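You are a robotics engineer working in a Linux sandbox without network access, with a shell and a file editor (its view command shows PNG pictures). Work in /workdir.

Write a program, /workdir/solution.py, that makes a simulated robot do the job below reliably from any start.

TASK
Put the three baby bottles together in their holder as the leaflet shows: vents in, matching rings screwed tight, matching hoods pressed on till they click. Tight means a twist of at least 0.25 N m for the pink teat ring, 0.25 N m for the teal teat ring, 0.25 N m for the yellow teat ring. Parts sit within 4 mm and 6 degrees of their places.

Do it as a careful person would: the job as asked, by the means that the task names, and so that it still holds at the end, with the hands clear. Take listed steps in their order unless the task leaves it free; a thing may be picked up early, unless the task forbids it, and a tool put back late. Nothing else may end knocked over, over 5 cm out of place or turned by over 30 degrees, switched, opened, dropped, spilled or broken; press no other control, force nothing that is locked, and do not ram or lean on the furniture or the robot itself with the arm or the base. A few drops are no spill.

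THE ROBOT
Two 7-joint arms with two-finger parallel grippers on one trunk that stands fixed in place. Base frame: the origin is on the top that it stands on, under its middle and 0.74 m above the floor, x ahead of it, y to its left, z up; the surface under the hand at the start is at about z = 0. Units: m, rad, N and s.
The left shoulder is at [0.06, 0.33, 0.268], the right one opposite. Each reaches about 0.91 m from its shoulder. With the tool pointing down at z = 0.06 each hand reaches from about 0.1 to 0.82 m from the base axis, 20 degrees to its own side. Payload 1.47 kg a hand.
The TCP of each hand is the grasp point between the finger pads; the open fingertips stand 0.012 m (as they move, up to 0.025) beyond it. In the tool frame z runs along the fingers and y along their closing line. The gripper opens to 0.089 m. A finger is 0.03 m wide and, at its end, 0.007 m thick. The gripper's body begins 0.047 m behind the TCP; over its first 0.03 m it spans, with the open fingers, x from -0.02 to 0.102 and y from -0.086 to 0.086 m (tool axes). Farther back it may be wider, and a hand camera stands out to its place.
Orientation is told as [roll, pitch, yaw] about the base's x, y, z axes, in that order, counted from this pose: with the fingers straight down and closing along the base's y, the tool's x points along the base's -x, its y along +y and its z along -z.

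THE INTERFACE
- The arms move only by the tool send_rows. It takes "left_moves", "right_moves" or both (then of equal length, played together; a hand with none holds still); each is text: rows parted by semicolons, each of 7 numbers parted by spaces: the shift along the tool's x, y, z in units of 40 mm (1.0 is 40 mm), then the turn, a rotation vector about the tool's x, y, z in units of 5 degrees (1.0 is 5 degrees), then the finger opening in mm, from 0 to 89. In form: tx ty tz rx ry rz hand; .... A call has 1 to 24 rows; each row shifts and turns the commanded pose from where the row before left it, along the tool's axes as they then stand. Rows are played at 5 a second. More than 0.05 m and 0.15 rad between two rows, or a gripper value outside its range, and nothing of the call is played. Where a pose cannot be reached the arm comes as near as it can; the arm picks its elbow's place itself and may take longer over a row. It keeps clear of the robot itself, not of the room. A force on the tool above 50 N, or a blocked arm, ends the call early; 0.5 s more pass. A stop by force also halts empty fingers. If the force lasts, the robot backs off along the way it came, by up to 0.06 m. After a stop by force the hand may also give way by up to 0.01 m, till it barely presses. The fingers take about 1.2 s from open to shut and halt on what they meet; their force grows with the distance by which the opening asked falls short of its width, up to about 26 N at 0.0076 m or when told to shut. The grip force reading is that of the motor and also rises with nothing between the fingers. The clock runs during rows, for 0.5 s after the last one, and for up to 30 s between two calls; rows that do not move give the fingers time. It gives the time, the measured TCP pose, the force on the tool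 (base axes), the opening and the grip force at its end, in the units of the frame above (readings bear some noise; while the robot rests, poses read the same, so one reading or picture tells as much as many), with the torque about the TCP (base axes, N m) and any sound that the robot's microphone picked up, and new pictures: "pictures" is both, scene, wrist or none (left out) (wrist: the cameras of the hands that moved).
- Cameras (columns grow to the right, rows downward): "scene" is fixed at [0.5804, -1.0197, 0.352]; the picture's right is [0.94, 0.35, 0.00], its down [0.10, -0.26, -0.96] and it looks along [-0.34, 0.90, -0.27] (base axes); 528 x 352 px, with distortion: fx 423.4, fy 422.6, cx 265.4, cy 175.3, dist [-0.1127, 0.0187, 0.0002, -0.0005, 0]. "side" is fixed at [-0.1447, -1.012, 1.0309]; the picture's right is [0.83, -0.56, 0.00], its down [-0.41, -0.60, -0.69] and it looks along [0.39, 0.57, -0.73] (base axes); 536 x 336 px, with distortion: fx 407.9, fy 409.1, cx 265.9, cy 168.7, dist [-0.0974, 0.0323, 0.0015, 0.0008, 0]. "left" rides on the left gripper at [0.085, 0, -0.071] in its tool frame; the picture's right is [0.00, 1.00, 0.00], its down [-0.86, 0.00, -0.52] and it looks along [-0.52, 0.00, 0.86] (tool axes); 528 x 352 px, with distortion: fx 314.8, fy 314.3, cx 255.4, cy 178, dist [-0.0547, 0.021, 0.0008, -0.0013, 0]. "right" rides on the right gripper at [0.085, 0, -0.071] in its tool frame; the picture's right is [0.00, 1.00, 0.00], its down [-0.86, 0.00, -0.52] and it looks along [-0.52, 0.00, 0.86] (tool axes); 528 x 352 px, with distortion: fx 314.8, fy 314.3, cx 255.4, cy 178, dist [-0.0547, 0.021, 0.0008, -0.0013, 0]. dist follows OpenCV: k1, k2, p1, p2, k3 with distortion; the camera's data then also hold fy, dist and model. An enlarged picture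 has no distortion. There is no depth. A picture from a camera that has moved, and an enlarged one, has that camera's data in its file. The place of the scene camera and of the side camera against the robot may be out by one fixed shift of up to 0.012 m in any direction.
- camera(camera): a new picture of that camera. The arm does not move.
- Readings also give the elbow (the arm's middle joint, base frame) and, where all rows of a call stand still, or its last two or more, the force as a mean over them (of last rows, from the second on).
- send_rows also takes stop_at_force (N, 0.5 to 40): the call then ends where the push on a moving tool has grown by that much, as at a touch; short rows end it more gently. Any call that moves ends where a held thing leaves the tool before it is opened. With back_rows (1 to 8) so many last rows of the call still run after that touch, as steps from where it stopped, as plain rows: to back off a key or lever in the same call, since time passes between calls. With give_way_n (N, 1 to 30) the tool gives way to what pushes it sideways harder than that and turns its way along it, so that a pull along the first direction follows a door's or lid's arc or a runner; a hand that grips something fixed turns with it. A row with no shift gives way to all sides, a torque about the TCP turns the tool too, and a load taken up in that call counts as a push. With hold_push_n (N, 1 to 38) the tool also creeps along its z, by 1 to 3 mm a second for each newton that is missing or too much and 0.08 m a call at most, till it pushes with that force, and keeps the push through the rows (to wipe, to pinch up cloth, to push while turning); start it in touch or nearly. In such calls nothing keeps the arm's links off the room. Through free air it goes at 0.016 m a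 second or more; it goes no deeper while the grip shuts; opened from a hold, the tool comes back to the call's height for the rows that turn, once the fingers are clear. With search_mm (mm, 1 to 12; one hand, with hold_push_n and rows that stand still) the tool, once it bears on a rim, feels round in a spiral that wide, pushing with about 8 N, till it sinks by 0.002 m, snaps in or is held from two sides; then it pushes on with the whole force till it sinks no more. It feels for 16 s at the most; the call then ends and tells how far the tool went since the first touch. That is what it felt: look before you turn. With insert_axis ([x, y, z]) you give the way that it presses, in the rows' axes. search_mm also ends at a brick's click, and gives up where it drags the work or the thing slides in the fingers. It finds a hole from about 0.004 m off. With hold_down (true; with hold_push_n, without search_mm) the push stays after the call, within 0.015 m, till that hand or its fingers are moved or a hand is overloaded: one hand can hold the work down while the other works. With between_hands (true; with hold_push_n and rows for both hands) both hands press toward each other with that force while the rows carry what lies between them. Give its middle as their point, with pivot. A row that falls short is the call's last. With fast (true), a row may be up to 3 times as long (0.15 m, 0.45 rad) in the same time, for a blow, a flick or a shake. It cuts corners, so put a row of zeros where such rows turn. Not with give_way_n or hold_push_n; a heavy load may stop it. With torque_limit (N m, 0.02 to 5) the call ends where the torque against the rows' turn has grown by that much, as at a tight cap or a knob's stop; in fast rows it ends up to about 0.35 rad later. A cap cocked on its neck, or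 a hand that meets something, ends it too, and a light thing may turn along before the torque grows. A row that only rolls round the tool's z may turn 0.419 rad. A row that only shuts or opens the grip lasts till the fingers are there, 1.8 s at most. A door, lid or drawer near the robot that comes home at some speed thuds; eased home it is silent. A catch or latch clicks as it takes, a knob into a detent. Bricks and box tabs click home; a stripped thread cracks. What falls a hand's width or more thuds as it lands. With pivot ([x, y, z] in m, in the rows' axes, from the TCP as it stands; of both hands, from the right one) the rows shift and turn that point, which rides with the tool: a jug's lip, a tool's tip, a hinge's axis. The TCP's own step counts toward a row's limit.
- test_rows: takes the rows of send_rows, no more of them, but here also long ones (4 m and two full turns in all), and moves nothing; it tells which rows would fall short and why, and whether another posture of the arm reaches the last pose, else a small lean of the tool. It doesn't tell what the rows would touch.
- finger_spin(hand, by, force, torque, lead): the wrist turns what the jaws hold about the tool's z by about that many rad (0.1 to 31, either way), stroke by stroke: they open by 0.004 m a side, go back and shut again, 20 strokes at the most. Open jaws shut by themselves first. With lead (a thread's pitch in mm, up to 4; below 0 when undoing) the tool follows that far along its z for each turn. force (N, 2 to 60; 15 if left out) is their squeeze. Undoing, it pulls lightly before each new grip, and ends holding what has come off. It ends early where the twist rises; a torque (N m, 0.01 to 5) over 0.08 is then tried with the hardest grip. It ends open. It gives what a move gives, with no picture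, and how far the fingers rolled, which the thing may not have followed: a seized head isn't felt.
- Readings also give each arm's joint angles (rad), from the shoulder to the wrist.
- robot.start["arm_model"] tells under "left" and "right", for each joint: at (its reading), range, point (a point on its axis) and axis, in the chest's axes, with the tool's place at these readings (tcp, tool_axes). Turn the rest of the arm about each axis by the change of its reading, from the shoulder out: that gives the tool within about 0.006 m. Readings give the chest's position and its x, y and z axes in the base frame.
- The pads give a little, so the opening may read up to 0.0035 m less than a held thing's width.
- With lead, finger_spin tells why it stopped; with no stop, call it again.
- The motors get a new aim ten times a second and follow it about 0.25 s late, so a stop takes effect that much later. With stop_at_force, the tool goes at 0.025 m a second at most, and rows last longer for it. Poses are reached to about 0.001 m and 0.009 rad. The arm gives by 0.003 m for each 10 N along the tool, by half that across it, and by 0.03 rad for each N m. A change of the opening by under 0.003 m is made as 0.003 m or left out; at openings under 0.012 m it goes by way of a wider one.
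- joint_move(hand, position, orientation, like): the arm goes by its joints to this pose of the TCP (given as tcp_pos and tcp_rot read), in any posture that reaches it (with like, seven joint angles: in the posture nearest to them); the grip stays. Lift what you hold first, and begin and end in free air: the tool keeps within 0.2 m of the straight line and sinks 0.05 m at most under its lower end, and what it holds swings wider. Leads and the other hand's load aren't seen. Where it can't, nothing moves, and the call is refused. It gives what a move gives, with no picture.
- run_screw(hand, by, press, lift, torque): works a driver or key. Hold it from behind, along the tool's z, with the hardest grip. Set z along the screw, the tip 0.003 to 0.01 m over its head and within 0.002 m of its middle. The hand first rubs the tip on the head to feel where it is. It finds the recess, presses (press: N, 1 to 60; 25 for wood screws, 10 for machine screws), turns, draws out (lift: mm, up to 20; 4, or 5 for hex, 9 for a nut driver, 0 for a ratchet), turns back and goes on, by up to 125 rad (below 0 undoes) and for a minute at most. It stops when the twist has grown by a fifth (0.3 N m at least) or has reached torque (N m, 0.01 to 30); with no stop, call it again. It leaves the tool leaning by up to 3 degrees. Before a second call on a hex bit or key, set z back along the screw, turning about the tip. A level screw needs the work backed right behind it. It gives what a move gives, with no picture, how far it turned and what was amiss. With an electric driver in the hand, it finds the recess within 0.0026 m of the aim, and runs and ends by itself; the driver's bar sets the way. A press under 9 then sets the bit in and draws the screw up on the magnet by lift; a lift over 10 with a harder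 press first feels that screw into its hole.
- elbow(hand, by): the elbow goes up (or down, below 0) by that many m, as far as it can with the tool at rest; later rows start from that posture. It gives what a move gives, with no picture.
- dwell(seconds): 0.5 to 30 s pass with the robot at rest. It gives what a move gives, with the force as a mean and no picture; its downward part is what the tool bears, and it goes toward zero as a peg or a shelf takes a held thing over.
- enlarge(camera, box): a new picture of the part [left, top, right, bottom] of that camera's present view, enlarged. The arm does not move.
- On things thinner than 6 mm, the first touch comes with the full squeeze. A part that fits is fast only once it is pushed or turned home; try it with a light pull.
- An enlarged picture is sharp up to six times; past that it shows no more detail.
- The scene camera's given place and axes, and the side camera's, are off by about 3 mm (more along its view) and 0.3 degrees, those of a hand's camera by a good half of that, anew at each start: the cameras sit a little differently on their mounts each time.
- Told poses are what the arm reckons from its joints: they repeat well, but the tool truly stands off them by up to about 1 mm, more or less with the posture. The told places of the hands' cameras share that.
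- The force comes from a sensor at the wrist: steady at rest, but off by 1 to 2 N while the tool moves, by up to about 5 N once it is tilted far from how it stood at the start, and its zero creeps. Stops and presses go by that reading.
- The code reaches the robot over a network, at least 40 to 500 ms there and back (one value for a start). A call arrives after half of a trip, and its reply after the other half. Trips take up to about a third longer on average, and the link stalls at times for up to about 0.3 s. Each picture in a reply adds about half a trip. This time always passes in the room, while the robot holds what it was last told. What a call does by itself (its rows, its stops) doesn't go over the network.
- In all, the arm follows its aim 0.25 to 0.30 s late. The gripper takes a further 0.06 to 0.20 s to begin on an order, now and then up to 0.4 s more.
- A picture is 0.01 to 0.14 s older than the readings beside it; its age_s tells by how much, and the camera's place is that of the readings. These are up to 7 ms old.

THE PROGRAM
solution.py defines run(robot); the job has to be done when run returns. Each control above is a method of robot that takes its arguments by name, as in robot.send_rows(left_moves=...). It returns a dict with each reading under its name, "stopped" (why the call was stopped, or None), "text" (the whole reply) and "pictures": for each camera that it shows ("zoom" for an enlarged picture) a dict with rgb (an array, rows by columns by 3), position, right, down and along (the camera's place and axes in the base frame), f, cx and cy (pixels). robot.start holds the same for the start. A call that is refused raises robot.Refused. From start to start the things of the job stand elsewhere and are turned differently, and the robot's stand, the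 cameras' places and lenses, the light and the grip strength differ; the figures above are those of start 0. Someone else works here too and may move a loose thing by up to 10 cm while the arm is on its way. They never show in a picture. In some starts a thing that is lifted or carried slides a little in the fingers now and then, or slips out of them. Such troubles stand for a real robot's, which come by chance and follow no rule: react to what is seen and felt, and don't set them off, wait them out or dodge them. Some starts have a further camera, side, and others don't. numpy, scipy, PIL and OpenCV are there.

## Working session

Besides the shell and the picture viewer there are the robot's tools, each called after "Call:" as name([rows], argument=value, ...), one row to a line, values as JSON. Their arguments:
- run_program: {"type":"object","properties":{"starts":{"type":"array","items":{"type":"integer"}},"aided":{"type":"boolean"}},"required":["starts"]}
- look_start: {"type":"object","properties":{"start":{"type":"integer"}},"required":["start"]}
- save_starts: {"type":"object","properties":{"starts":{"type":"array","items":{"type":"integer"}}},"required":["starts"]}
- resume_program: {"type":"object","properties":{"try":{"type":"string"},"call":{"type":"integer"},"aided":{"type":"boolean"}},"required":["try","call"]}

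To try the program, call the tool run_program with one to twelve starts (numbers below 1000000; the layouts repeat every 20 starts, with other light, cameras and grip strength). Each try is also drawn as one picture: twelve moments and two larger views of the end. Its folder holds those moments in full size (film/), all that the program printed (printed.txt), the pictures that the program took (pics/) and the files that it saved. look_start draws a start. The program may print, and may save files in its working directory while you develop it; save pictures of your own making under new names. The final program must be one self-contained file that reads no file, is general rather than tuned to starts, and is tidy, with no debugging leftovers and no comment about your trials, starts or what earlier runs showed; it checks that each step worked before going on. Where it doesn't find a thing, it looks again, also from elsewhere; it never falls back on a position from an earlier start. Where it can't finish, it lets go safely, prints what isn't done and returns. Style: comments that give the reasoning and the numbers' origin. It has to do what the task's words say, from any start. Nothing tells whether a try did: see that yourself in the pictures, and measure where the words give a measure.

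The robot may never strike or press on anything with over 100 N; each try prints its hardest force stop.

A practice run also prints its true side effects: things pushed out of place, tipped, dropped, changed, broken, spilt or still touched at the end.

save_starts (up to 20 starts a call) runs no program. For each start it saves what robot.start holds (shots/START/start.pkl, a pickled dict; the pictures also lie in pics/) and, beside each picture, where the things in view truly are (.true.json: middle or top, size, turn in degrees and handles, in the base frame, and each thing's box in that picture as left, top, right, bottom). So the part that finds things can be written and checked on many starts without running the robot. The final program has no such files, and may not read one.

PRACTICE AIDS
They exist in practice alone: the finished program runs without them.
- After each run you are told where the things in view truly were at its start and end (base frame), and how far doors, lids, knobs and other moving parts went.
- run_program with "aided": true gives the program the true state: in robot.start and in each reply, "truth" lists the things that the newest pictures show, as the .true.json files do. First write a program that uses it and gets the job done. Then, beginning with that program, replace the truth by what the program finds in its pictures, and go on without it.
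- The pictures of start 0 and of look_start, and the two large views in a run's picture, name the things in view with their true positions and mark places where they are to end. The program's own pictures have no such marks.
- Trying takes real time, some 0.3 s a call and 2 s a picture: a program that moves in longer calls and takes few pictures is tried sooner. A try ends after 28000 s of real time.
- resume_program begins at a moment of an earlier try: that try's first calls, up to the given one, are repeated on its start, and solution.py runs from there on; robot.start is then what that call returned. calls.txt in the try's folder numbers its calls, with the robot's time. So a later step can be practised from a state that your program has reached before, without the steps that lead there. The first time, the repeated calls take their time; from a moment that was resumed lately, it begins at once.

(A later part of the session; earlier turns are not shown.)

Call:
run_program(starts=[43,20,22,26,27,28,29,30,31,33,37,38], aided=true)

```text
start 43: the program ran to its end; ended at 1258 s after 683 calls; force stops 0; side effects: none; picture: runs/034_start43/film.png
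truly, at the start (base frame, m): bottle holder middle [0.315, -0.122, 0.016], turned 91.0 degrees; pink bottle middle [0.456, -0.107, 0.059], turned -134.0 degrees; vent tube middle [0.436, -0.002, 0.013], turned -106.0 degrees; teal bottle middle [0.363, 0.359, 0.059], turned 26.0 degrees; vent tube middle [0.29, 0.228, 0.013], turned -146.0 degrees; yellow bottle middle [0.203, -0.047, 0.059], turned 41.0 degrees; vent tube middle [0.254, 0.156, 0.013], turned 88.0 degrees; pink teat ring middle [0.15, -0.156, 0.031], turned 58.0 degrees; pink bottle hood middle [0.449, -0.252, 0.026], turned 90.0 degrees; teal teat ring middle [0.358, -0.362, 0.031], turned -109.0 degrees; teal bottle hood middle [0.498, -0.36, 0.026], turned 177.0 degrees; yellow teat ring middle [0.195, -0.314, 0.031], turned -13.0 degrees; yellow bottle hood middle [0.129, -0.523, 0.026], turned -97.0 degrees; vent stand middle [0.415, 0.15, 0.052], turned -90.0 degrees; leaflet middle [0.68, -0.159, 0.133], turned -92.0 degrees
truly, at the end (base frame, m): bottle holder middle [0.315, -0.122, 0.016], turned 91.0 degrees; pink bottle middle [0.317, -0.209, 0.067], turned -149.0 degrees; vent tube middle [0.315, -0.036, 0.083], turned 76.0 degrees; teal bottle middle [0.316, -0.121, 0.067], turned -34.0 degrees; vent tube middle [0.316, -0.209, 0.083], turned -59.0 degrees; yellow bottle middle [0.315, -0.036, 0.067], turned 54.0 degrees; vent tube middle [0.316, -0.122, 0.083], turned -75.0 degrees; pink teat ring middle [0.317, -0.209, 0.143], turned -144.0 degrees; pink bottle hood middle [0.317, -0.209, 0.155], turned 89.0 degrees; teal teat ring middle [0.316, -0.121, 0.143], turned 107.0 degrees; teal bottle hood middle [0.316, -0.121, 0.155], turned -136.0 degrees; yellow teat ring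 middle [0.315, -0.036, 0.143], turned -159.0 degrees; yellow bottle hood middle [0.315, -0.036, 0.155], turned 23.0 degrees
t=1258 cpu=182 calls=683 pics=115 no clear way for the right arm. | All three bottles are put together.

start 20: the program ran to its end; ended at 1207 s after 656 calls; force stops 0; side effects: none; picture: runs/034_start20/film.png
truly, at the start (base frame, m): bottle holder middle [0.313, -0.167, 0.016], turned -88.0 degrees; pink bottle middle [0.358, 0.124, 0.059], turned 72.0 degrees; vent tube middle [0.555, 0.246, 0.013], turned -32.0 degrees; teal bottle middle [0.243, 0.066, 0.059], turned 41.0 degrees; vent tube middle [0.43, -0.093, 0.013], turned 143.0 degrees; yellow bottle middle [0.165, -0.072, 0.059], turned 65.0 degrees; vent tube middle [0.517, -0.163, 0.013], turned -169.0 degrees; pink teat ring middle [0.076, -0.432, 0.031], turned -81.0 degrees; pink bottle hood middle [0.411, -0.531, 0.026], turned 150.0 degrees; teal teat ring middle [0.446, -0.421, 0.031], turned 90.0 degrees; teal bottle hood middle [0.169, -0.407, 0.026], turned -88.0 degrees; yellow teat ring middle [0.133, -0.169, 0.031], turned -109.0 degrees; yellow bottle hood middle [0.25, -0.503, 0.026], turned 56.0 degrees; vent stand middle [0.457, 0.115, 0.052], turned -88.0 degrees; leaflet middle [0.666, -0.167, 0.133], turned -90.0 degrees
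truly, at the end (base frame, m): bottle holder middle [0.313, -0.167, 0.016], turned -88.0 degrees; pink bottle middle [0.31, -0.081, 0.067], turned 56.0 degrees; vent tube middle [0.318, -0.253, 0.083], turned -63.0 degrees; teal bottle middle [0.314, -0.167, 0.067], turned 41.0 degrees; vent tube middle [0.311, -0.081, 0.083], turned -31.0 degrees; yellow bottle middle [0.317, -0.253, 0.067], turned 66.0 degrees; vent tube middle [0.314, -0.166, 0.083], turned -73.0 degrees; pink teat ring middle [0.31, -0.081, 0.143], turned -133.0 degrees; pink bottle hood middle [0.31, -0.081, 0.155], turned -136.0 degrees; teal teat ring middle [0.314, -0.167, 0.143], turned -40.0 degrees; teal bottle hood middle [0.314, -0.167, 0.155], turned -135.0 degrees; yellow teat ring middle [0.317, -0.253, 0.143], turned 78.0 degrees; yellow bottle hood middle [0.317, -0.253, 0.155], turned 147.0 degrees
t=1207 cpu=171 calls=656 pics=104 All three bottles are put together.

start 22: the program ran to its end; ended at 1049 s after 627 calls; force stops 0; side effects: none; picture: runs/034_start22/film.png
truly, at the start (base frame, m): bottle holder middle [0.381, -0.19, 0.016], turned -22.0 degrees; pink bottle middle [0.437, -0.048, 0.059], turned -129.0 degrees; vent tube middle [0.44, 0.273, 0.013], turned -81.0 degrees; teal bottle middle [0.397, 0.378, 0.059], turned -96.0 degrees; vent tube middle [0.205, 0.236, 0.013], turned -105.0 degrees; yellow bottle middle [0.296, -0.003, 0.059], turned -80.0 degrees; vent tube middle [0.288, 0.156, 0.013], turned 116.0 degrees; pink teat ring middle [0.221, -0.501, 0.031], turned 19.0 degrees; pink bottle hood middle [0.109, -0.535, 0.026], turned -137.0 degrees; teal teat ring middle [0.272, -0.392, 0.031], turned 72.0 degrees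; teal bottle hood middle [0.469, -0.467, 0.026], turned 38.0 degrees; yellow teat ring middle [0.377, -0.436, 0.031], turned -12.0 degrees; yellow bottle hood middle [0.071, -0.224, 0.026], turned -90.0 degrees; vent stand middle [0.464, 0.138, 0.052], turned -101.0 degrees; leaflet middle [0.67, -0.127, 0.133], turned -91.0 degrees
truly, at the end (base frame, m): bottle holder middle [0.381, -0.191, 0.016], turned -22.0 degrees; pink bottle middle [0.302, -0.158, 0.067], turned -144.0 degrees; vent tube middle [0.462, -0.222, 0.083], turned -37.0 degrees; teal bottle middle [0.382, -0.19, 0.067], turned -156.0 degrees; vent tube middle [0.382, -0.19, 0.083], turned -23.0 degrees; yellow bottle middle [0.462, -0.222, 0.067], turned -82.0 degrees; vent tube middle [0.301, -0.158, 0.083], turned -67.0 degrees; pink teat ring middle [0.302, -0.158, 0.143], turned -78.0 degrees; pink bottle hood middle [0.302, -0.158, 0.155], turned -32.0 degrees; teal teat ring middle [0.382, -0.19, 0.143], turned -101.0 degrees; teal bottle hood middle [0.382, -0.19, 0.155], turned 68.0 degrees; yellow teat ring middle [0.462, -0.222, 0.143], turned -171.0 degrees; yellow bottle hood middle [0.462, -0.222, 0.155], turned -163.0 degrees
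t=1049 cpu=120 calls=627 pics=98 All three bottles are put together.

start 26: the program ran to its end; ended at 1258 s after 626 calls; force stops 0; side effects: none; picture: runs/034_start26/film.png
truly, at the start (base frame, m): bottle holder middle [0.326, -0.152, 0.016], turned -95.0 degrees; pink bottle middle [0.159, 0.178, 0.059], turned -33.0 degrees; vent tube middle [0.49, 0.257, 0.013], turned 112.0 degrees; teal bottle middle [0.338, 0.306, 0.059], turned 22.0 degrees; vent tube middle [0.184, 0.011, 0.013], turned 44.0 degrees; yellow bottle middle [0.456, -0.123, 0.059], turned -6.0 degrees; vent tube middle [0.23, -0.089, 0.013], turned -39.0 degrees; pink teat ring middle [0.344, -0.438, 0.031], turned -117.0 degrees; pink bottle hood middle [0.471, -0.252, 0.026], turned -6.0 degrees; teal teat ring middle [0.196, -0.395, 0.031], turned 138.0 degrees; teal bottle hood middle [0.509, -0.441, 0.026], turned 52.0 degrees; yellow teat ring middle [0.097, -0.504, 0.031], turned -137.0 degrees; yellow bottle hood middle [0.381, -0.576, 0.026], turned -1.0 degrees; leaflet middle [0.664, -0.032, 0.133], turned -88.0 degrees; vent stand middle [0.444, 0.115, 0.052], turned -107.0 degrees
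truly, at the end (base frame, m): bottle holder middle [0.326, -0.152, 0.016], turned -95.0 degrees; pink bottle middle [0.335, -0.066, 0.067], turned 28.0 degrees; vent tube middle [0.32, -0.238, 0.083], turned -57.0 degrees; teal bottle middle [0.327, -0.152, 0.067], turned -38.0 degrees; vent tube middle [0.327, -0.152, 0.083], turned -39.0 degrees; yellow bottle middle [0.32, -0.237, 0.067], turned -21.0 degrees; vent tube middle [0.335, -0.065, 0.083], turned 110.0 degrees; pink teat ring middle [0.335, -0.066, 0.143], turned 114.0 degrees; pink bottle hood middle [0.335, -0.066, 0.155], turned 25.0 degrees; teal teat ring middle [0.327, -0.152, 0.143], turned 24.0 degrees; teal bottle hood middle [0.327, -0.152, 0.155], turned 112.0 degrees; yellow teat ring middle [0.32, -0.237, 0.143], turned 155.0 degrees; yellow bottle hood middle [0.32, -0.237, 0.155], turned 89.0 degrees
t=1258 cpu=123 calls=626 pics=100 the pink bottle is a little off. | All three bottles are put together.

start 27: the program ran to its end; ended at 1362 s after 663 calls; force stops 0; side effects: none; picture: runs/034_start27/film.png
truly, at the start (base frame, m): bottle holder middle [0.289, 0.147, 0.016], turned -174.0 degrees; pink bottle middle [0.263, 0.307, 0.059], turned 74.0 degrees; vent tube middle [0.493, 0.376, 0.013], turned 158.0 degrees; teal bottle middle [0.162, 0.455, 0.059], turned 74.0 degrees; vent tube middle [0.271, 0.563, 0.013], turned -7.0 degrees; yellow bottle middle [0.374, 0.544, 0.059], turned 88.0 degrees; vent tube middle [0.333, -0.064, 0.013], turned -145.0 degrees; pink teat ring middle [0.419, -0.137, 0.031], turned -174.0 degrees; pink bottle hood middle [0.464, 0.005, 0.026], turned -92.0 degrees; teal teat ring middle [0.101, -0.123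, 0.031], turned -138.0 degrees; teal bottle hood middle [0.334, -0.362, 0.026], turned 31.0 degrees; yellow teat ring middle [0.165, 0.004, 0.031], turned -58.0 degrees; yellow bottle hood middle [0.163, -0.25, 0.026], turned 71.0 degrees; leaflet middle [0.662, 0.017, 0.133], turned -84.0 degrees; vent stand middle [0.415, 0.35, 0.052], turned -90.0 degrees
truly, at the end (base frame, m): bottle holder middle [0.289, 0.147, 0.016], turned -174.0 degrees; pink bottle middle [0.375, 0.155, 0.067], turned 58.0 degrees; teal bottle middle [0.289, 0.148, 0.067], turned 3.0 degrees; vent tube middle [0.289, 0.148, 0.083], turned -115.0 degrees; yellow bottle middle [0.204, 0.14, 0.067], turned 14.0 degrees; vent tube middle [0.375, 0.155, 0.083], turned -115.0 degrees; pink teat ring middle [0.375, 0.155, 0.143], turned 28.0 degrees; pink bottle hood middle [0.375, 0.155, 0.155], turned -79.0 degrees; teal teat ring middle [0.289, 0.148, 0.143], turned 79.0 degrees; teal bottle hood middle [0.289, 0.148, 0.155], turned 71.0 degrees; yellow teat ring middle [0.204, 0.14, 0.143], turned 116.0 degrees; yellow bottle hood middle [0.204, 0.14, 0.155], turned -125.0 degrees
t=1362 cpu=151 calls=663 pics=110 the teal teat ring has slipped out. | All three bottles are put together.

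start 28: the program ran to its end; ended at 1110 s after 611 calls; force stops 0; side effects: none; picture: runs/034_start28/film.png
truly, at the start (base frame, m): bottle holder middle [0.311, -0.128, 0.016], turned -90.0 degrees; pink bottle middle [0.268, 0.09, 0.059], turned 7.0 degrees; vent tube middle [0.209, 0.189, 0.013], turned 83.0 degrees; teal bottle middle [0.359, 0.334, 0.059], turned -134.0 degrees; vent tube middle [0.195, 0.076, 0.013], turned -93.0 degrees; yellow bottle middle [0.189, -0.069, 0.059], turned -140.0 degrees; vent tube middle [0.403, -0.051, 0.013], turned 43.0 degrees; pink teat ring middle [0.317, -0.535, 0.031], turned -3.0 degrees; pink bottle hood middle [0.397, -0.366, 0.026], turned -76.0 degrees; teal teat ring middle [0.163, -0.521, 0.031], turned 31.0 degrees; teal bottle hood middle [0.542, -0.409, 0.026], turned -122.0 degrees; yellow teat ring middle [0.286, -0.317, 0.031], turned 6.0 degrees; yellow bottle hood middle [0.164, -0.223, 0.026], turned 10.0 degrees; leaflet middle [0.634, -0.051, 0.133], turned -95.0 degrees; vent stand middle [0.415, 0.15, 0.052], turned -90.0 degrees
truly, at the end (base frame, m): bottle holder middle [0.312, -0.128, 0.016], turned -90.0 degrees; pink bottle middle [0.312, -0.041, 0.067], turned -7.0 degrees; vent tube middle [0.312, -0.127, 0.083], turned -35.0 degrees; teal bottle middle [0.312, -0.127, 0.067], turned 167.0 degrees; vent tube middle [0.314, -0.214, 0.083], turned -62.0 degrees; yellow bottle middle [0.313, -0.213, 0.067], turned -125.0 degrees; vent tube middle [0.312, -0.041, 0.083], turned -46.0 degrees; pink teat ring middle [0.312, -0.041, 0.143], turned -102.0 degrees; pink bottle hood middle [0.312, -0.041, 0.155], turned -32.0 degrees; teal teat ring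 middle [0.312, -0.127, 0.143], turned -52.0 degrees; teal bottle hood middle [0.312, -0.127, 0.155], turned -46.0 degrees; yellow teat ring middle [0.313, -0.213, 0.143], turned 179.0 degrees; yellow bottle hood middle [0.313, -0.213, 0.155], turned 8.0 degrees
t=1109 cpu=156 calls=611 pics=99 All three bottles are put together.

start 29: the program ran to its end; ended at 1042 s after 626 calls; force stops 0; side effects: none; picture: runs/034_start29/film.png
truly, at the start (base frame, m): bottle holder middle [0.333, -0.123, 0.016], turned -86.0 degrees; pink bottle middle [0.301, 0.117, 0.059], turned 90.0 degrees; vent tube middle [0.37, 0.318, 0.013], turned -114.0 degrees; teal bottle middle [0.178, 0.277, 0.059], turned -131.0 degrees; vent tube middle [0.199, -0.066, 0.013], turned 49.0 degrees; yellow bottle middle [0.23, 0.03, 0.059], turned -165.0 degrees; vent tube middle [0.398, 0.237, 0.015], turned 93.0 degrees; pink teat ring middle [0.168, -0.412, 0.031], turned 92.0 degrees; pink bottle hood middle [0.195, -0.514, 0.026], turned 102.0 degrees; teal teat ring middle [0.219, -0.264, 0.031], turned 9.0 degrees; teal bottle hood middle [0.401, -0.485, 0.026], turned 118.0 degrees; yellow teat ring middle [0.429, -0.381, 0.031], turned -29.0 degrees; yellow bottle hood middle [0.451, -0.089, 0.026], turned 171.0 degrees; vent stand middle [0.437, 0.146, 0.052], turned -87.0 degrees; leaflet middle [0.692, -0.137, 0.133], turned -89.0 degrees
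truly, at the end (base frame, m): bottle holder middle [0.334, -0.123, 0.016], turned -86.0 degrees; pink bottle middle [0.329, -0.037, 0.067], turned 75.0 degrees; vent tube middle [0.329, -0.037, 0.083], turned -98.0 degrees; teal bottle middle [0.334, -0.123, 0.067], turned -161.0 degrees; vent tube middle [0.334, -0.123, 0.083], turned -85.0 degrees; yellow bottle middle [0.339, -0.21, 0.067], turned -163.0 degrees; vent tube middle [0.339, -0.21, 0.083], turned 174.0 degrees; pink teat ring middle [0.329, -0.037, 0.143], turned -7.0 degrees; pink bottle hood middle [0.329, -0.037, 0.155], turned -153.0 degrees; teal teat ring middle [0.334, -0.123, 0.143], turned -119.0 degrees; teal bottle hood middle [0.334, -0.123, 0.155], turned -151.0 degrees; yellow teat ring middle [0.339, -0.21, 0.143], turned -157.0 degrees; yellow bottle hood middle [0.339, -0.21, 0.155], turned 156.0 degrees
t=1042 cpu=167 calls=626 pics=99 All three bottles are put together.

start 30: the program ran to its end; ended at 1353 s after 626 calls; force stops 0; side effects: none; picture: runs/034_start30/film.png
truly, at the start (base frame, m): bottle holder middle [0.307, -0.135, 0.016], turned -92.0 degrees; pink bottle middle [0.161, 0.149, 0.059], turned 28.0 degrees; vent tube middle [0.299, 0.055, 0.013], turned -174.0 degrees; teal bottle middle [0.283, 0.306, 0.059], turned 6.0 degrees; vent tube middle [0.488, -0.034, 0.013], turned -80.0 degrees; yellow bottle middle [0.168, -0.188, 0.059], turned -180.0 degrees; vent tube middle [0.383, 0.012, 0.013], turned 92.0 degrees; pink teat ring middle [0.142, -0.437, 0.031], turned 159.0 degrees; pink bottle hood middle [0.368, -0.367, 0.026], turned 136.0 degrees; teal teat ring middle [0.567, -0.503, 0.031], turned 75.0 degrees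; teal bottle hood middle [0.253, -0.481, 0.026], turned -127.0 degrees; yellow teat ring middle [0.433, -0.226, 0.031], turned 36.0 degrees; yellow bottle hood middle [0.193, -0.267, 0.026], turned -79.0 degrees; vent stand middle [0.416, 0.142, 0.052], turned -92.0 degrees; leaflet middle [0.672, -0.111, 0.133], turned -86.0 degrees
truly, at the end (base frame, m): bottle holder middle [0.307, -0.135, 0.016], turned -92.0 degrees; pink bottle middle [0.31, -0.048, 0.067], turned 103.0 degrees; vent tube middle [0.311, -0.048, 0.083], turned -9.0 degrees; teal bottle middle [0.308, -0.134, 0.067], turned 7.0 degrees; vent tube middle [0.307, -0.134, 0.083], turned -60.0 degrees; yellow bottle middle [0.305, -0.22, 0.067], turned -180.0 degrees; vent tube middle [0.383, 0.012, 0.013], turned 92.0 degrees; pink teat ring middle [0.31, -0.048, 0.143], turned 76.0 degrees; pink bottle hood middle [0.31, -0.048, 0.155], turned -179.0 degrees; teal teat ring middle [0.308, -0.134, 0.143], turned -52.0 degrees; teal bottle hood middle [0.308, -0.134, 0.155], turned -39.0 degrees; yellow teat ring middle [0.433, -0.226, 0.031], turned 36.0 degrees; yellow bottle hood middle [0.193, -0.267, 0.026], turned -79.0 degrees
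t=1352 cpu=214 calls=626 pics=158 the blue vent can't be reached. | the blue vent can't be reached. | the blue vent can't be reached. | the blue vent can't be reached. | the blue vent can't be reached. | the blue vent can't be reached. | the blue vent can't be reached. | the blue vent can't be reached. | Not done: yellow: vent in, teat ring screwed tight, hood clicked on.

start 31: the program ran to its end; ended at 372 s after 209 calls; force stops 0; side effects: none; picture: runs/034_start31/film.png
truly, at the start (base frame, m): bottle holder middle [0.244, 0.009, 0.016], turned -22.0 degrees; pink bottle middle [0.288, 0.204, 0.059], turned 102.0 degrees; vent tube middle [0.473, 0.396, 0.013], turned -102.0 degrees; teal bottle middle [0.19, 0.385, 0.059], turned -153.0 degrees; vent tube middle [0.452, 0.194, 0.015], turned 112.0 degrees; yellow bottle middle [0.428, -0.014, 0.059], turned -178.0 degrees; vent tube middle [0.205, 0.267, 0.013], turned -29.0 degrees; pink teat ring middle [0.456, -0.452, 0.031], turned 113.0 degrees; pink bottle hood middle [0.392, -0.235, 0.026], turned -83.0 degrees; teal teat ring middle [0.249, -0.216, 0.031], turned -143.0 degrees; teal bottle hood middle [0.264, -0.334, 0.026], turned -142.0 degrees; yellow teat ring middle [0.517, -0.332, 0.031], turned -154.0 degrees; yellow bottle hood middle [0.361, -0.383, 0.026], turned -89.0 degrees; vent stand middle [0.415, 0.25, 0.052], turned -90.0 degrees; leaflet middle [0.659, 0.066, 0.133], turned -94.0 degrees
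truly, at the end (base frame, m): bottle holder middle [0.244, 0.009, 0.016], turned -22.0 degrees; pink bottle middle [0.164, 0.043, 0.067], turned 102.0 degrees; vent tube middle [0.473, 0.396, 0.013], turned -102.0 degrees; teal bottle middle [0.244, 0.01, 0.067], turned 132.0 degrees; vent tube middle [0.244, 0.009, 0.084], turned -137.0 degrees; yellow bottle middle [0.324, -0.023, 0.067], turned 167.0 degrees; vent tube middle [0.164, 0.043, 0.084], turned -155.0 degrees; pink teat ring middle [0.456, -0.452, 0.031], turned 113.0 degrees; pink bottle hood middle [0.392, -0.235, 0.026], turned -83.0 degrees; teal teat ring middle [0.249, -0.216, 0.031], turned -143.0 degrees; teal bottle hood middle [0.264, -0.334, 0.026], turned -142.0 degrees; yellow teat ring middle [0.517, -0.332, 0.031], turned -154.0 degrees; yellow bottle hood middle [0.361, -0.383, 0.026], turned -89.0 degrees; vent stand middle [0.415, 0.25, 0.052], turned -90.0 degrees
t=372 cpu=116 calls=210 pics=45 the left hand can't get there. | the left hand can't get there. | the left hand can't get there. | the left hand can't get there. | the left hand can't get there. | the left hand can't get there. | the left hand can't get there. | the left hand can't get there. | the left hand can't get there. |                                             ^^^^^^^^^^^^^^^^^^^^^^^^^^^^^^^
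RuntimeError: dev limit

start 33: the program ran to its end; ended at 1076 s after 655 calls; force stops 0; side effects: none; picture: runs/034_start33/film.png
truly, at the start (base frame, m): bottle holder middle [0.306, -0.123, 0.016], turned -87.0 degrees; pink bottle middle [0.28, 0.165, 0.059], turned -110.0 degrees; vent tube middle [0.306, 0.086, 0.016], turned 96.0 degrees; teal bottle middle [0.161, 0.25, 0.059], turned -98.0 degrees; vent tube middle [0.497, -0.029, 0.013], turned 15.0 degrees; yellow bottle middle [0.209, 0.065, 0.059], turned 94.0 degrees; vent tube middle [0.413, -0.069, 0.013], turned 139.0 degrees; pink teat ring middle [0.334, -0.477, 0.031], turned -150.0 degrees; pink bottle hood middle [0.444, -0.166, 0.026], turned 162.0 degrees; teal teat ring middle [0.241, -0.514, 0.031], turned -6.0 degrees; teal bottle hood middle [0.501, -0.505, 0.026], turned -60.0 degrees; yellow teat ring middle [0.161, -0.195, 0.031], turned 170.0 degrees; yellow bottle hood middle [0.414, -0.286, 0.026], turned -109.0 degrees; vent stand middle [0.379, 0.149, 0.052], turned -90.0 degrees; leaflet middle [0.662, -0.233, 0.133], turned -88.0 degrees
truly, at the end (base frame, m): bottle holder middle [0.307, -0.123, 0.016], turned -87.0 degrees; pink bottle middle [0.302, -0.038, 0.067], turned -130.0 degrees; vent tube middle [0.312, -0.208, 0.083], turned -80.0 degrees; teal bottle middle [0.307, -0.122, 0.067], turned -115.0 degrees; vent tube middle [0.307, -0.121, 0.083], turned -59.0 degrees; yellow bottle middle [0.312, -0.208, 0.067], turned 76.0 degrees; vent tube middle [0.302, -0.037, 0.083], turned -153.0 degrees; pink teat ring middle [0.302, -0.038, 0.143], turned 98.0 degrees; pink bottle hood middle [0.302, -0.038, 0.155], turned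 161.0 degrees; teal teat ring middle [0.307, -0.122, 0.143], turned -105.0 degrees; teal bottle hood middle [0.307, -0.122, 0.155], turned 30.0 degrees; yellow teat ring middle [0.312, -0.208, 0.143], turned -32.0 degrees; yellow bottle hood middle [0.312, -0.208, 0.155], turned -64.0 degrees
t=1076 cpu=171 calls=655 pics=104 All three bottles are put together.

start 37: the program ran to its end; ended at 1088 s after 631 calls; force stops 0; side effects: none; picture: runs/034_start37/film.png
truly, at the start (base frame, m): bottle holder middle [0.341, -0.014, 0.016], turned 99.0 degrees; pink bottle middle [0.267, 0.331, 0.059], turned 38.0 degrees; vent tube middle [0.118, 0.453, 0.013], turned -143.0 degrees; teal bottle middle [0.178, 0.419, 0.059], turned -90.0 degrees; vent tube middle [0.396, 0.489, 0.013], turned -40.0 degrees; yellow bottle middle [0.209, 0.13, 0.059], turned -133.0 degrees; vent tube middle [0.462, -0.024, 0.013], turned 88.0 degrees; pink teat ring middle [0.329, -0.328, 0.031], turned -129.0 degrees; pink bottle hood middle [0.169, 0.01, 0.026], turned -26.0 degrees; teal teat ring middle [0.303, -0.216, 0.031], turned -5.0 degrees; teal bottle hood middle [0.373, -0.467, 0.026], turned -68.0 degrees; yellow teat ring middle [0.437, -0.209, 0.031], turned 143.0 degrees; yellow bottle hood middle [0.49, 0.052, 0.026], turned 153.0 degrees; vent stand middle [0.415, 0.3, 0.052], turned -90.0 degrees; leaflet middle [0.658, 0.014, 0.133], turned -92.0 degrees
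truly, at the end (base frame, m): bottle holder middle [0.341, -0.014, 0.016], turned 99.0 degrees; pink bottle middle [0.354, -0.1, 0.067], turned -37.0 degrees; vent tube middle [0.329, 0.07, 0.083], turned -134.0 degrees; teal bottle middle [0.342, -0.014, 0.067], turned -176.0 degrees; yellow bottle middle [0.329, 0.071, 0.067], turned -130.0 degrees; vent tube middle [0.354, -0.1, 0.083], turned -62.0 degrees; pink teat ring middle [0.354, -0.1, 0.143], turned 103.0 degrees; pink bottle hood middle [0.354, -0.1, 0.155], turned -26.0 degrees; teal teat ring middle [0.342, -0.014, 0.143], turned 175.0 degrees; teal bottle hood middle [0.342, -0.014, 0.155], turned 7.0 degrees; yellow teat ring middle [0.329, 0.071, 0.143], turned -28.0 degrees; yellow bottle hood middle [0.329, 0.071, 0.155], turned 138.0 degrees
t=1088 cpu=121 calls=631 pics=101 the teal bottle is a little off. | All three bottles are put together.

start 38: the program ran to its end; ended at 1107 s after 611 calls; force stops 0; side effects: none; picture: runs/034_start38/film.png
truly, at the start (base frame, m): bottle holder middle [0.209, -0.065, 0.016], turned 55.0 degrees; pink bottle middle [0.268, 0.286, 0.059], turned -79.0 degrees; vent tube middle [0.417, 0.085, 0.013], turned -97.0 degrees; teal bottle middle [0.22, 0.406, 0.059], turned 146.0 degrees; vent tube middle [0.511, 0.003, 0.013], turned -58.0 degrees; yellow bottle middle [0.438, 0.439, 0.059], turned 41.0 degrees; vent tube middle [0.283, 0.171, 0.013], turned -128.0 degrees; pink teat ring middle [0.308, -0.317, 0.031], turned -17.0 degrees; pink bottle hood middle [0.195, -0.264, 0.026], turned 136.0 degrees; teal teat ring middle [0.404, -0.142, 0.031], turned 167.0 degrees; teal bottle hood middle [0.474, -0.483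, 0.026], turned 83.0 degrees; yellow teat ring middle [0.578, -0.283, 0.031], turned -56.0 degrees; yellow bottle hood middle [0.446, -0.271, 0.026], turned -6.0 degrees; vent stand middle [0.415, 0.25, 0.052], turned -90.0 degrees; leaflet middle [0.669, 0.016, 0.133], turned -92.0 degrees
truly, at the end (base frame, m): bottle holder middle [0.209, -0.065, 0.016], turned 55.0 degrees; pink bottle middle [0.16, -0.135, 0.067], turned -48.0 degrees; vent tube middle [0.21, -0.066, 0.083], turned -4.0 degrees; teal bottle middle [0.21, -0.065, 0.067], turned 25.0 degrees; vent tube middle [0.26, 0.006, 0.083], turned -132.0 degrees; yellow bottle middle [0.259, 0.006, 0.067], turned -47.0 degrees; vent tube middle [0.161, -0.135, 0.083], turned -82.0 degrees; pink teat ring middle [0.16, -0.135, 0.143], turned 67.0 degrees; pink bottle hood middle [0.16, -0.135, 0.155], turned 150.0 degrees; teal teat ring middle [0.21, -0.065, 0.143], turned -52.0 degrees; teal bottle hood middle [0.21, -0.065, 0.155], turned 157.0 degrees; yellow teat ring middle [0.259, 0.006, 0.143], turned 162.0 degrees; yellow bottle hood middle [0.259, 0.006, 0.155], turned 40.0 degrees
t=1106 cpu=116 calls=611 pics=98 All three bottles are put together.
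```

```bash
cd /workdir; cat /tmp/t10.txt | cut -c1-330 | grep -E "FAIL|!|ROOM|PUSH" ; grep -c . /tmp/t10.txt; grep -v "    rows" runs/034_start31/log.txt | tail -40 | cut -c1-260
```

```text
0 10 FAIL 92s b:R0/0.3 >R0/0.1 b:R0/0.1 >R0/0.1 b:R-15/0.3 >R-15/0.2 v:L-40/1.4 >L-40/0.6 v:L-60/1.8 >L-60/1.2 ROOM(blue vent) !the blue vent can't be reached. ROOM(blue vent) !the blue vent can't be reached. ROOM(blue vent) !the blue vent can't be reached. ROOM(blue vent) !the blue vent can't be reached. ROOM(blue vent) !the bl
0 19 OK 89s b:L0/0.1 >L0/0.1 b:L-15/0.2 >L-15/0.2 b:L0/0.0 >L0/0.0 v:L-40/0.9 >L-40/0.6 v:R-72/0.2 >TABLER-72/0.1 v:R-72/0.1 >R-72/1.7 PUSHL-87/1.5 v:L-87/1.5 >TABLEL-87/0.5 v:L-72/0.4 >L-72/2.8 t:R0/0.1 >R0/0.1 S2.00 t:R0/0.1 >R0/0.0 S2.00 t:L-15/0.3 >L-15/0.2 S2.00 h:R-15/0.8 >R-15/0.1 h:R0/0.4 >R0/0.1 h:R0/0.1 >R0/0.1
1 10 FAIL 72s b:R0/0.3 >R0/0.1 b:R0/0.1 >R0/0.1 b:R-15/0.3 >R-15/0.2 v:L-40/1.3 >L-40/0.6 v:L-72/1.8 >L-72/1.7 ROOM(blue vent) !the blue vent can't be reached. ROOM(blue vent) !the blue vent can't be reached. ROOM(blue vent) !the blue vent can't be reached. ROOM(blue vent) !the blue vent can't be reached. ROOM(blue vent) !the bl
35
 326.6   112 #178 put left blue vent lean -60 cost 1.2 at [ 0.2522 -0.0002  0.1537] teal
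 333.9   112 #184    load blue vent moved [-0.9  0.4 -0.1] 0.4 deg sup 0.75 err [ 1.  -1.4  0.9] tilt 0/2
 333.9   112 #184    look 30 teal bottle moved [0. 0. 0.] ev 0.00/0.00 edge 0/0 err [ 0.3 -0.2  0. ] tilt 0/0
 335.1   112 #186    load blue vent moved [-0.2  0.   0.3] 0.4 deg sup 0.77 err [ 0.5 -0.9  1.3] tilt 0/2
 335.1   112 #186    look 31 teal bottle moved [0. 0. 0.] ev 0.00/0.00 edge 0/0 err [ 0.3 -0.2  0. ] tilt 0/0
 344.4   112 #192    look 32 blue vent moved [0.4 0.1 0. ] ev 0.05/0.10 edge 37/39 err [ 0.7  0.9 -0.6] tilt 0/0
 344.4   114 #192 pick left blue vent lean -15 cost 3.5 at [0.411  0.4068 0.0313] 
 360.1   115 #199 approach left blue vent lean -15 cost 3.5 at [0.411  0.4068 0.0313]
 360.9   115 #201    look 33 blue vent moved [ 0.3  0.4 -0.1] ev 0.97/0.98 edge 71/71 err [-4.  -1.1  1. ] tilt 77/79
 362.9   115 #202 PRINT Trouble: the left hand can't get there.
 362.9   115 #202    at Replan ['step', 'g', 'pick', 'g', 'approach', 'slide']
 364.1   116 #203 pick left blue vent lean -15 cost 3.4 at [0.4113 0.407  0.0312] 
 369.2   116 #206 approach left blue vent lean -15 cost 3.4 at [0.4113 0.407  0.0312]
 370.0   116 #208    look 34 blue vent moved [-0.2  0.3 -0.1] ev 0.97/0.98 edge 71/71 err [-4.1 -0.9  0.9] tilt 77/79
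 372.0   116 #209 PRINT Trouble: the left hand can't get there.
 372.0   116 #209    at Replan ['step', 'g', 'pick', 'g', 'approach', 'slide']
 372.0   116 #210 Traceback (most recent call last):
  File "solution.py", line 2199, in run
    try: job.work(); job.finish()
         ~~~~~~~~^^
  File "solution.py", line 1806, in work
    self.withdraw()
    ~~~~~~~~~~~~~^^
  File "solution.py", line 1940, in withdraw
    if corner[2] < mover.pose(hand)[0][2] - 0.002 or not mover.rows(hand, corner):
                                                         ~~~~~~~~~~^^^^^^^^^^^^^^
  File "solution.py", line 1191, in rows
    return self.trace(hand, [(p0 + shift * k, R0 @ turn(spin * k)) for k in np.arange(1, count + 1) / count], **options)
           ~~~~~~~~~~^^^^^^^^^^^^^^^^^^^^^^^^^^^^^^^^^^^^^^^^^^^^^^^^^^^^^^^^^^^^^^^^^^^^^^^^^^^^^^^^^^^^^^^^^^^^^^^^^^^
  File "solution.py", line 1180, in trace
    self.call("send_rows", **{hand + "_moves": ";".join(lines)}, **options)
    ~~~~~~~~~^^^^^^^^^^^^^^^^^^^^^^^^^^^^^^^^^^^^^^^^^^^^^^^^^^^^^^^^^^^^^^
  File "solution.py", line 1018, in call
    self.state = getattr(self.robot, name)(**arguments)
                 ~~~~~~~~~~~~~~~~~~~~~~~~~^^^^^^^^^^^^^
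  File "solution.py", line 2139, in f
    if _J['job'].mover.state['t']>TMAX or _N['tr']>TRMAX: raise RuntimeError('dev limit')
                                                          ^^^^^^^^^^^^^^^^^^^^^^^^^^^^^^^
RuntimeError: dev limit
```

```bash
cd /workdir; grep -v "    rows" runs/034_start30/log.txt | grep -E "pick|put|push|PRINT|make_room|survey|err \[.*\] dyaw.*\[" | head -44 | cut -c1-220; ls runs/034_start30 | grep -v "^v0" | head -30; grep -v "    rows" runs/034_start43/log.txt | grep -B6 -A4 PRINT | head -30 | cut -c1-300
```

```text
   0.0     1 #0 survey
  99.2    67 #29   surveyed 11 unseen [] {'pink': 0, 'teal': 0, 'yellow': 0} ['yellow', 'teal', 'pink']
  99.2    67 #29   err [-0.1  0.2] dyaw 0.1 ['[ 0.2  0.3 -0. ] tilt 0/0', '[-0.6 -0.8  0.1] tilt 0/0', '[-0.1 -0.1 -0.1] tilt 0/0', '[-0.3 -0.1 -0.4] tilt 80/80', '[ 0.2 -0.4 -0.2] tilt 79/79', '[-0.4 -0.9  0.2] tilt 80/
  99.2    69 #29 pick right pink bottle lean 0 cost 0.2 at [0.1612 0.1493 0.0851] 
 121.0    70 #39 put right pink bottle lean 0 cost 0.0 at [ 0.3097 -0.0489  0.0931] pink
 136.3    72 #50 pick right teal bottle lean 0 cost 0.1 at [0.2824 0.3052 0.0852] 
 154.1    72 #60 put right teal bottle lean 0 cost 0.1 at [ 0.3081 -0.1342  0.0931] teal
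 175.4    76 #76 pick right yellow bottle lean -15 cost 0.3 at [ 0.1688 -0.1865  0.0848] 
 193.9    77 #86 put right yellow bottle lean -15 cost 0.2 at [ 0.3066 -0.2184  0.0929] yellow
 213.9    82 #102 pick right blue vent lean -50 cost 1.1 at [0.2955 0.1086 0.0333] 
 236.1    82 #112 put right blue vent lean -50 cost 0.9 at [ 0.314  -0.0374  0.1553] pink
 257.4    86 #126 pick right blue vent lean -72 cost 1.9 at [ 0.4413 -0.0465  0.0355] 
 277.2    87 #136 put right blue vent lean -72 cost 1.7 at [ 0.3213 -0.1313  0.1508] teal
 296.8    89 #149 make_room blue vent
 296.8    89 #149 PRINT Trouble: the blue vent can't be reached.
 296.8    89 #149    at Trouble ['step', 'g', 'make_room']
 296.8    89 #149 survey
 350.6    95 #171   surveyed 10 unseen [] {'pink': 2, 'teal': 2, 'yellow': 1} ['yellow', 'teal', 'pink']
 350.6    95 #171   err [0.1 0.3] dyaw 0.2 ['[0.2 0.5 0. ] tilt 0/0', '[-0.5  0.4  0. ] tilt 0/0', '[-0.3  0.1  0. ] tilt 0/0', '[ 0.2 -0.5 -0.6] tilt 0/0', '[ 0.5  0.4 -0.6] tilt 0/0', '[-0.5 -0.8 -0.6] tilt 79/80', '[-
 350.6    98 #171 make_room blue vent
 350.6    98 #171 PRINT Trouble: the blue vent can't be reached.
 350.6    98 #171    at Trouble ['step', 'g', 'make_room']
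 350.6    98 #171 survey
 411.6   103 #193   surveyed 10 unseen [] {'pink': 2, 'teal': 2, 'yellow': 1} ['yellow', 'teal', 'pink']
 411.6   103 #193   err [0.2 0.4] dyaw 0.3 ['[0.2 0.6 0. ] tilt 0/0', '[-0.6  0.5  0. ] tilt 0/0', '[-0.2  0.7  0. ] tilt 0/0', '[ 0.2 -0.4 -0.6] tilt 0/0', '[ 0.4  0.5 -0.6] tilt 0/0', '[-0.7 -0.7 -0.2] tilt 80/80', '[-
 411.6   106 #193 make_room blue vent
 411.6   106 #193 PRINT Trouble: the blue vent can't be reached.
 411.6   106 #193    at Trouble ['step', 'g', 'make_room']
 411.6   106 #193 survey
 472.4   112 #215   surveyed 10 unseen [] {'pink': 2, 'teal': 2, 'yellow': 1} ['yellow', 'teal', 'pink']
 472.4   112 #215   err [0.3 0.3] dyaw 0.2 ['[0.2 0.5 0. ] tilt 0/0', '[-0.9  0.3  0. ] tilt 0/0', '[-0.   0.1  0. ] tilt 0/0', '[ 0.2 -0.5 -0.6] tilt 0/0', '[ 0.1  0.3 -0.6] tilt 0/0', '[-0.6 -0.8 -0.7] tilt 80/80', '[-
 472.4   115 #215 make_room blue vent
 472.4   115 #215 PRINT Trouble: the blue vent can't be reached.
 472.4   115 #215    at Trouble ['step', 'g', 'make_room']
 472.4   115 #215 survey
 533.7   120 #237   surveyed 10 unseen [] {'pink': 2, 'teal': 2, 'yellow': 1} ['yellow', 'teal', 'pink']
 533.7   120 #237   err [-0.1  0.4] dyaw 0.3 ['[0.1 0.5 0. ] tilt 0/0', '[-0.9  0.3  0. ] tilt 0/0', '[-0.4  0.4  0. ] tilt 0/0', '[ 0.1 -0.5 -0.6] tilt 0/0', '[ 0.1  0.3 -0.6] tilt 0/0', '[-1.  -0.8  0.8] tilt 80/80', '
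 533.7   124 #237 make_room blue vent
 533.7   124 #237 PRINT Trouble: the blue vent can't be reached.
 533.7   124 #237    at Trouble ['step', 'g', 'make_room']
 533.7   124 #237 survey
 594.8   129 #259   surveyed 10 unseen [] {'pink': 2, 'teal': 2, 'yellow': 1} ['yellow', 'teal', 'pink']
 594.8   129 #259   err [-0.   0.1] dyaw 0.2 ['[0.2 0.3 0. ] tilt 0/0', '[-0.7  0.3  0. ] tilt 0/0', '[-0.4  0.   0. ] tilt 0/0', '[ 0.2 -0.7 -0.6] tilt 0/0', '[ 0.3  0.3 -0.6] tilt 0/0', '[-0.6 -0.9 -0.4] tilt 80/80', '
 594.8   132 #259 make_room blue vent
calls.txt
film
film.png
log.txt
pics
printed.txt
solution.py
sv02.pkl
sv03.pkl
sv04.pkl
tr01.pkl
tr02.pkl
tr03.pkl
tr04.pkl
tr05.pkl
tr06.pkl
tr07.pkl
tr08.pkl
 822.8   131 #445    look 59 yellow teat ring moved [0.2 0.4 0. ] ev 0.88/0.96 edge 78/77 err [ 0.3  0.8 -1.3] tilt 0/0
 824.9   131 #447    look 60 yellow teat ring moved [-0.  -0.6  0. ] ev 0.48/0.90 edge 67/82 err [ 0.3  0.2 -1.3] tilt 0/0
 831.5   131 #450 approach left yellow teat ring lean 0 cost 0.5 at [ 0.3151 -0.0356  0.1431]
 833.2   131 #452    look 61 yellow teat ring moved [ 0.2 -0.9  0. ] ev 0.80/0.82 edge 142/153 err [ 0.5 -0.7 -1.3] tilt 0/0
 834.7   131 #454    look 62 yellow teat ring moved [-0.  -0.1  0. ] ev 0.87/0.90 edge 151/170 err [ 0.5 -0.8 -1.3] tilt 0/0
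 927.6   132 #499 pick left pink hood lean 0 cost 0.1 at [ 0.4485 -0.2515  0.026 ] 
 927.6   145 #499 PRINT Trouble: no clear way for the right arm.
 927.6   145 #499    at Trouble ['step', 'g', 'pick', 'reach', 'use']
 927.6   145 #499 survey
1014.9   163 #528   surveyed 10 unseen [] {'pink': 3, 'teal': 3, 'yellow': 3} ['pink', 'teal', 'yellow']
1014.9   163 #528   err [0.5 0.1] dyaw -0.5 ['[-0.6 -0.2  0. ] tilt 0/0', '[ 0.3 -0.3  0. ] tilt 0/0', '[ 0.3 -0.3  0. ] tilt 0/0', '[ 0.4 -0.2  0.4] tilt 0/0', '[0.3 0.7 0.4] tilt 0/0', '[0.3 0.7 0.4] tilt 0/0', '[-0.6 -0.2  0.8] tilt 0/0', '[ 0.3 -0.3  0.8] tilt 0/0', '[ 0.3 -0.3  0.8] tilt 0/0', 
--
1180.9   177 #640 approach right yellow hood lean 0 cost 0.6 at [ 0.3149 -0.0359  0.2114]
1181.8   177 #642    look 82 yellow hood moved [ 0.3 -0.6  0. ] ev 0.90/0.85 edge 70/85 err [ 0.3 -0.5 -0.3] tilt 0/0
1183.4   177 #644    look 83 yellow hood moved [-0.2 -0.1  0. ] ev 0.89/0.85 edge 75/97 err [ 0.  -0.6 -0.3] tilt 0/0
1202.1   177 #659 survey
1248.0   182 #681   surveyed 10 unseen [] {'pink': 4, 'teal': 4, 'yellow': 4} ['pink', 'teal', 'yellow']
1248.0   182 #681   err [0.8 0.1] dyaw -0.4 ['[-0.4  0.1  0. ] tilt 0/0', '[ 0.1 -0.3  0. ] tilt 0/0', '[0.3 0.2 0. ] tilt 0/0', '[0.6 0.1 0.4] tilt 0/0', '[0.1 0.7 0.4] tilt 0/0', '[0.3 0.2 0.4] tilt 0/0', '[-0.4  0.1  0.8] tilt 0/0', '[ 0.1 -0.3  0.8] tilt 0/0', '[0.3 0.2 0.8] tilt 0/0', '[-0.4  0
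1257.5   182 #683 PRINT All three bottles are put together.
```

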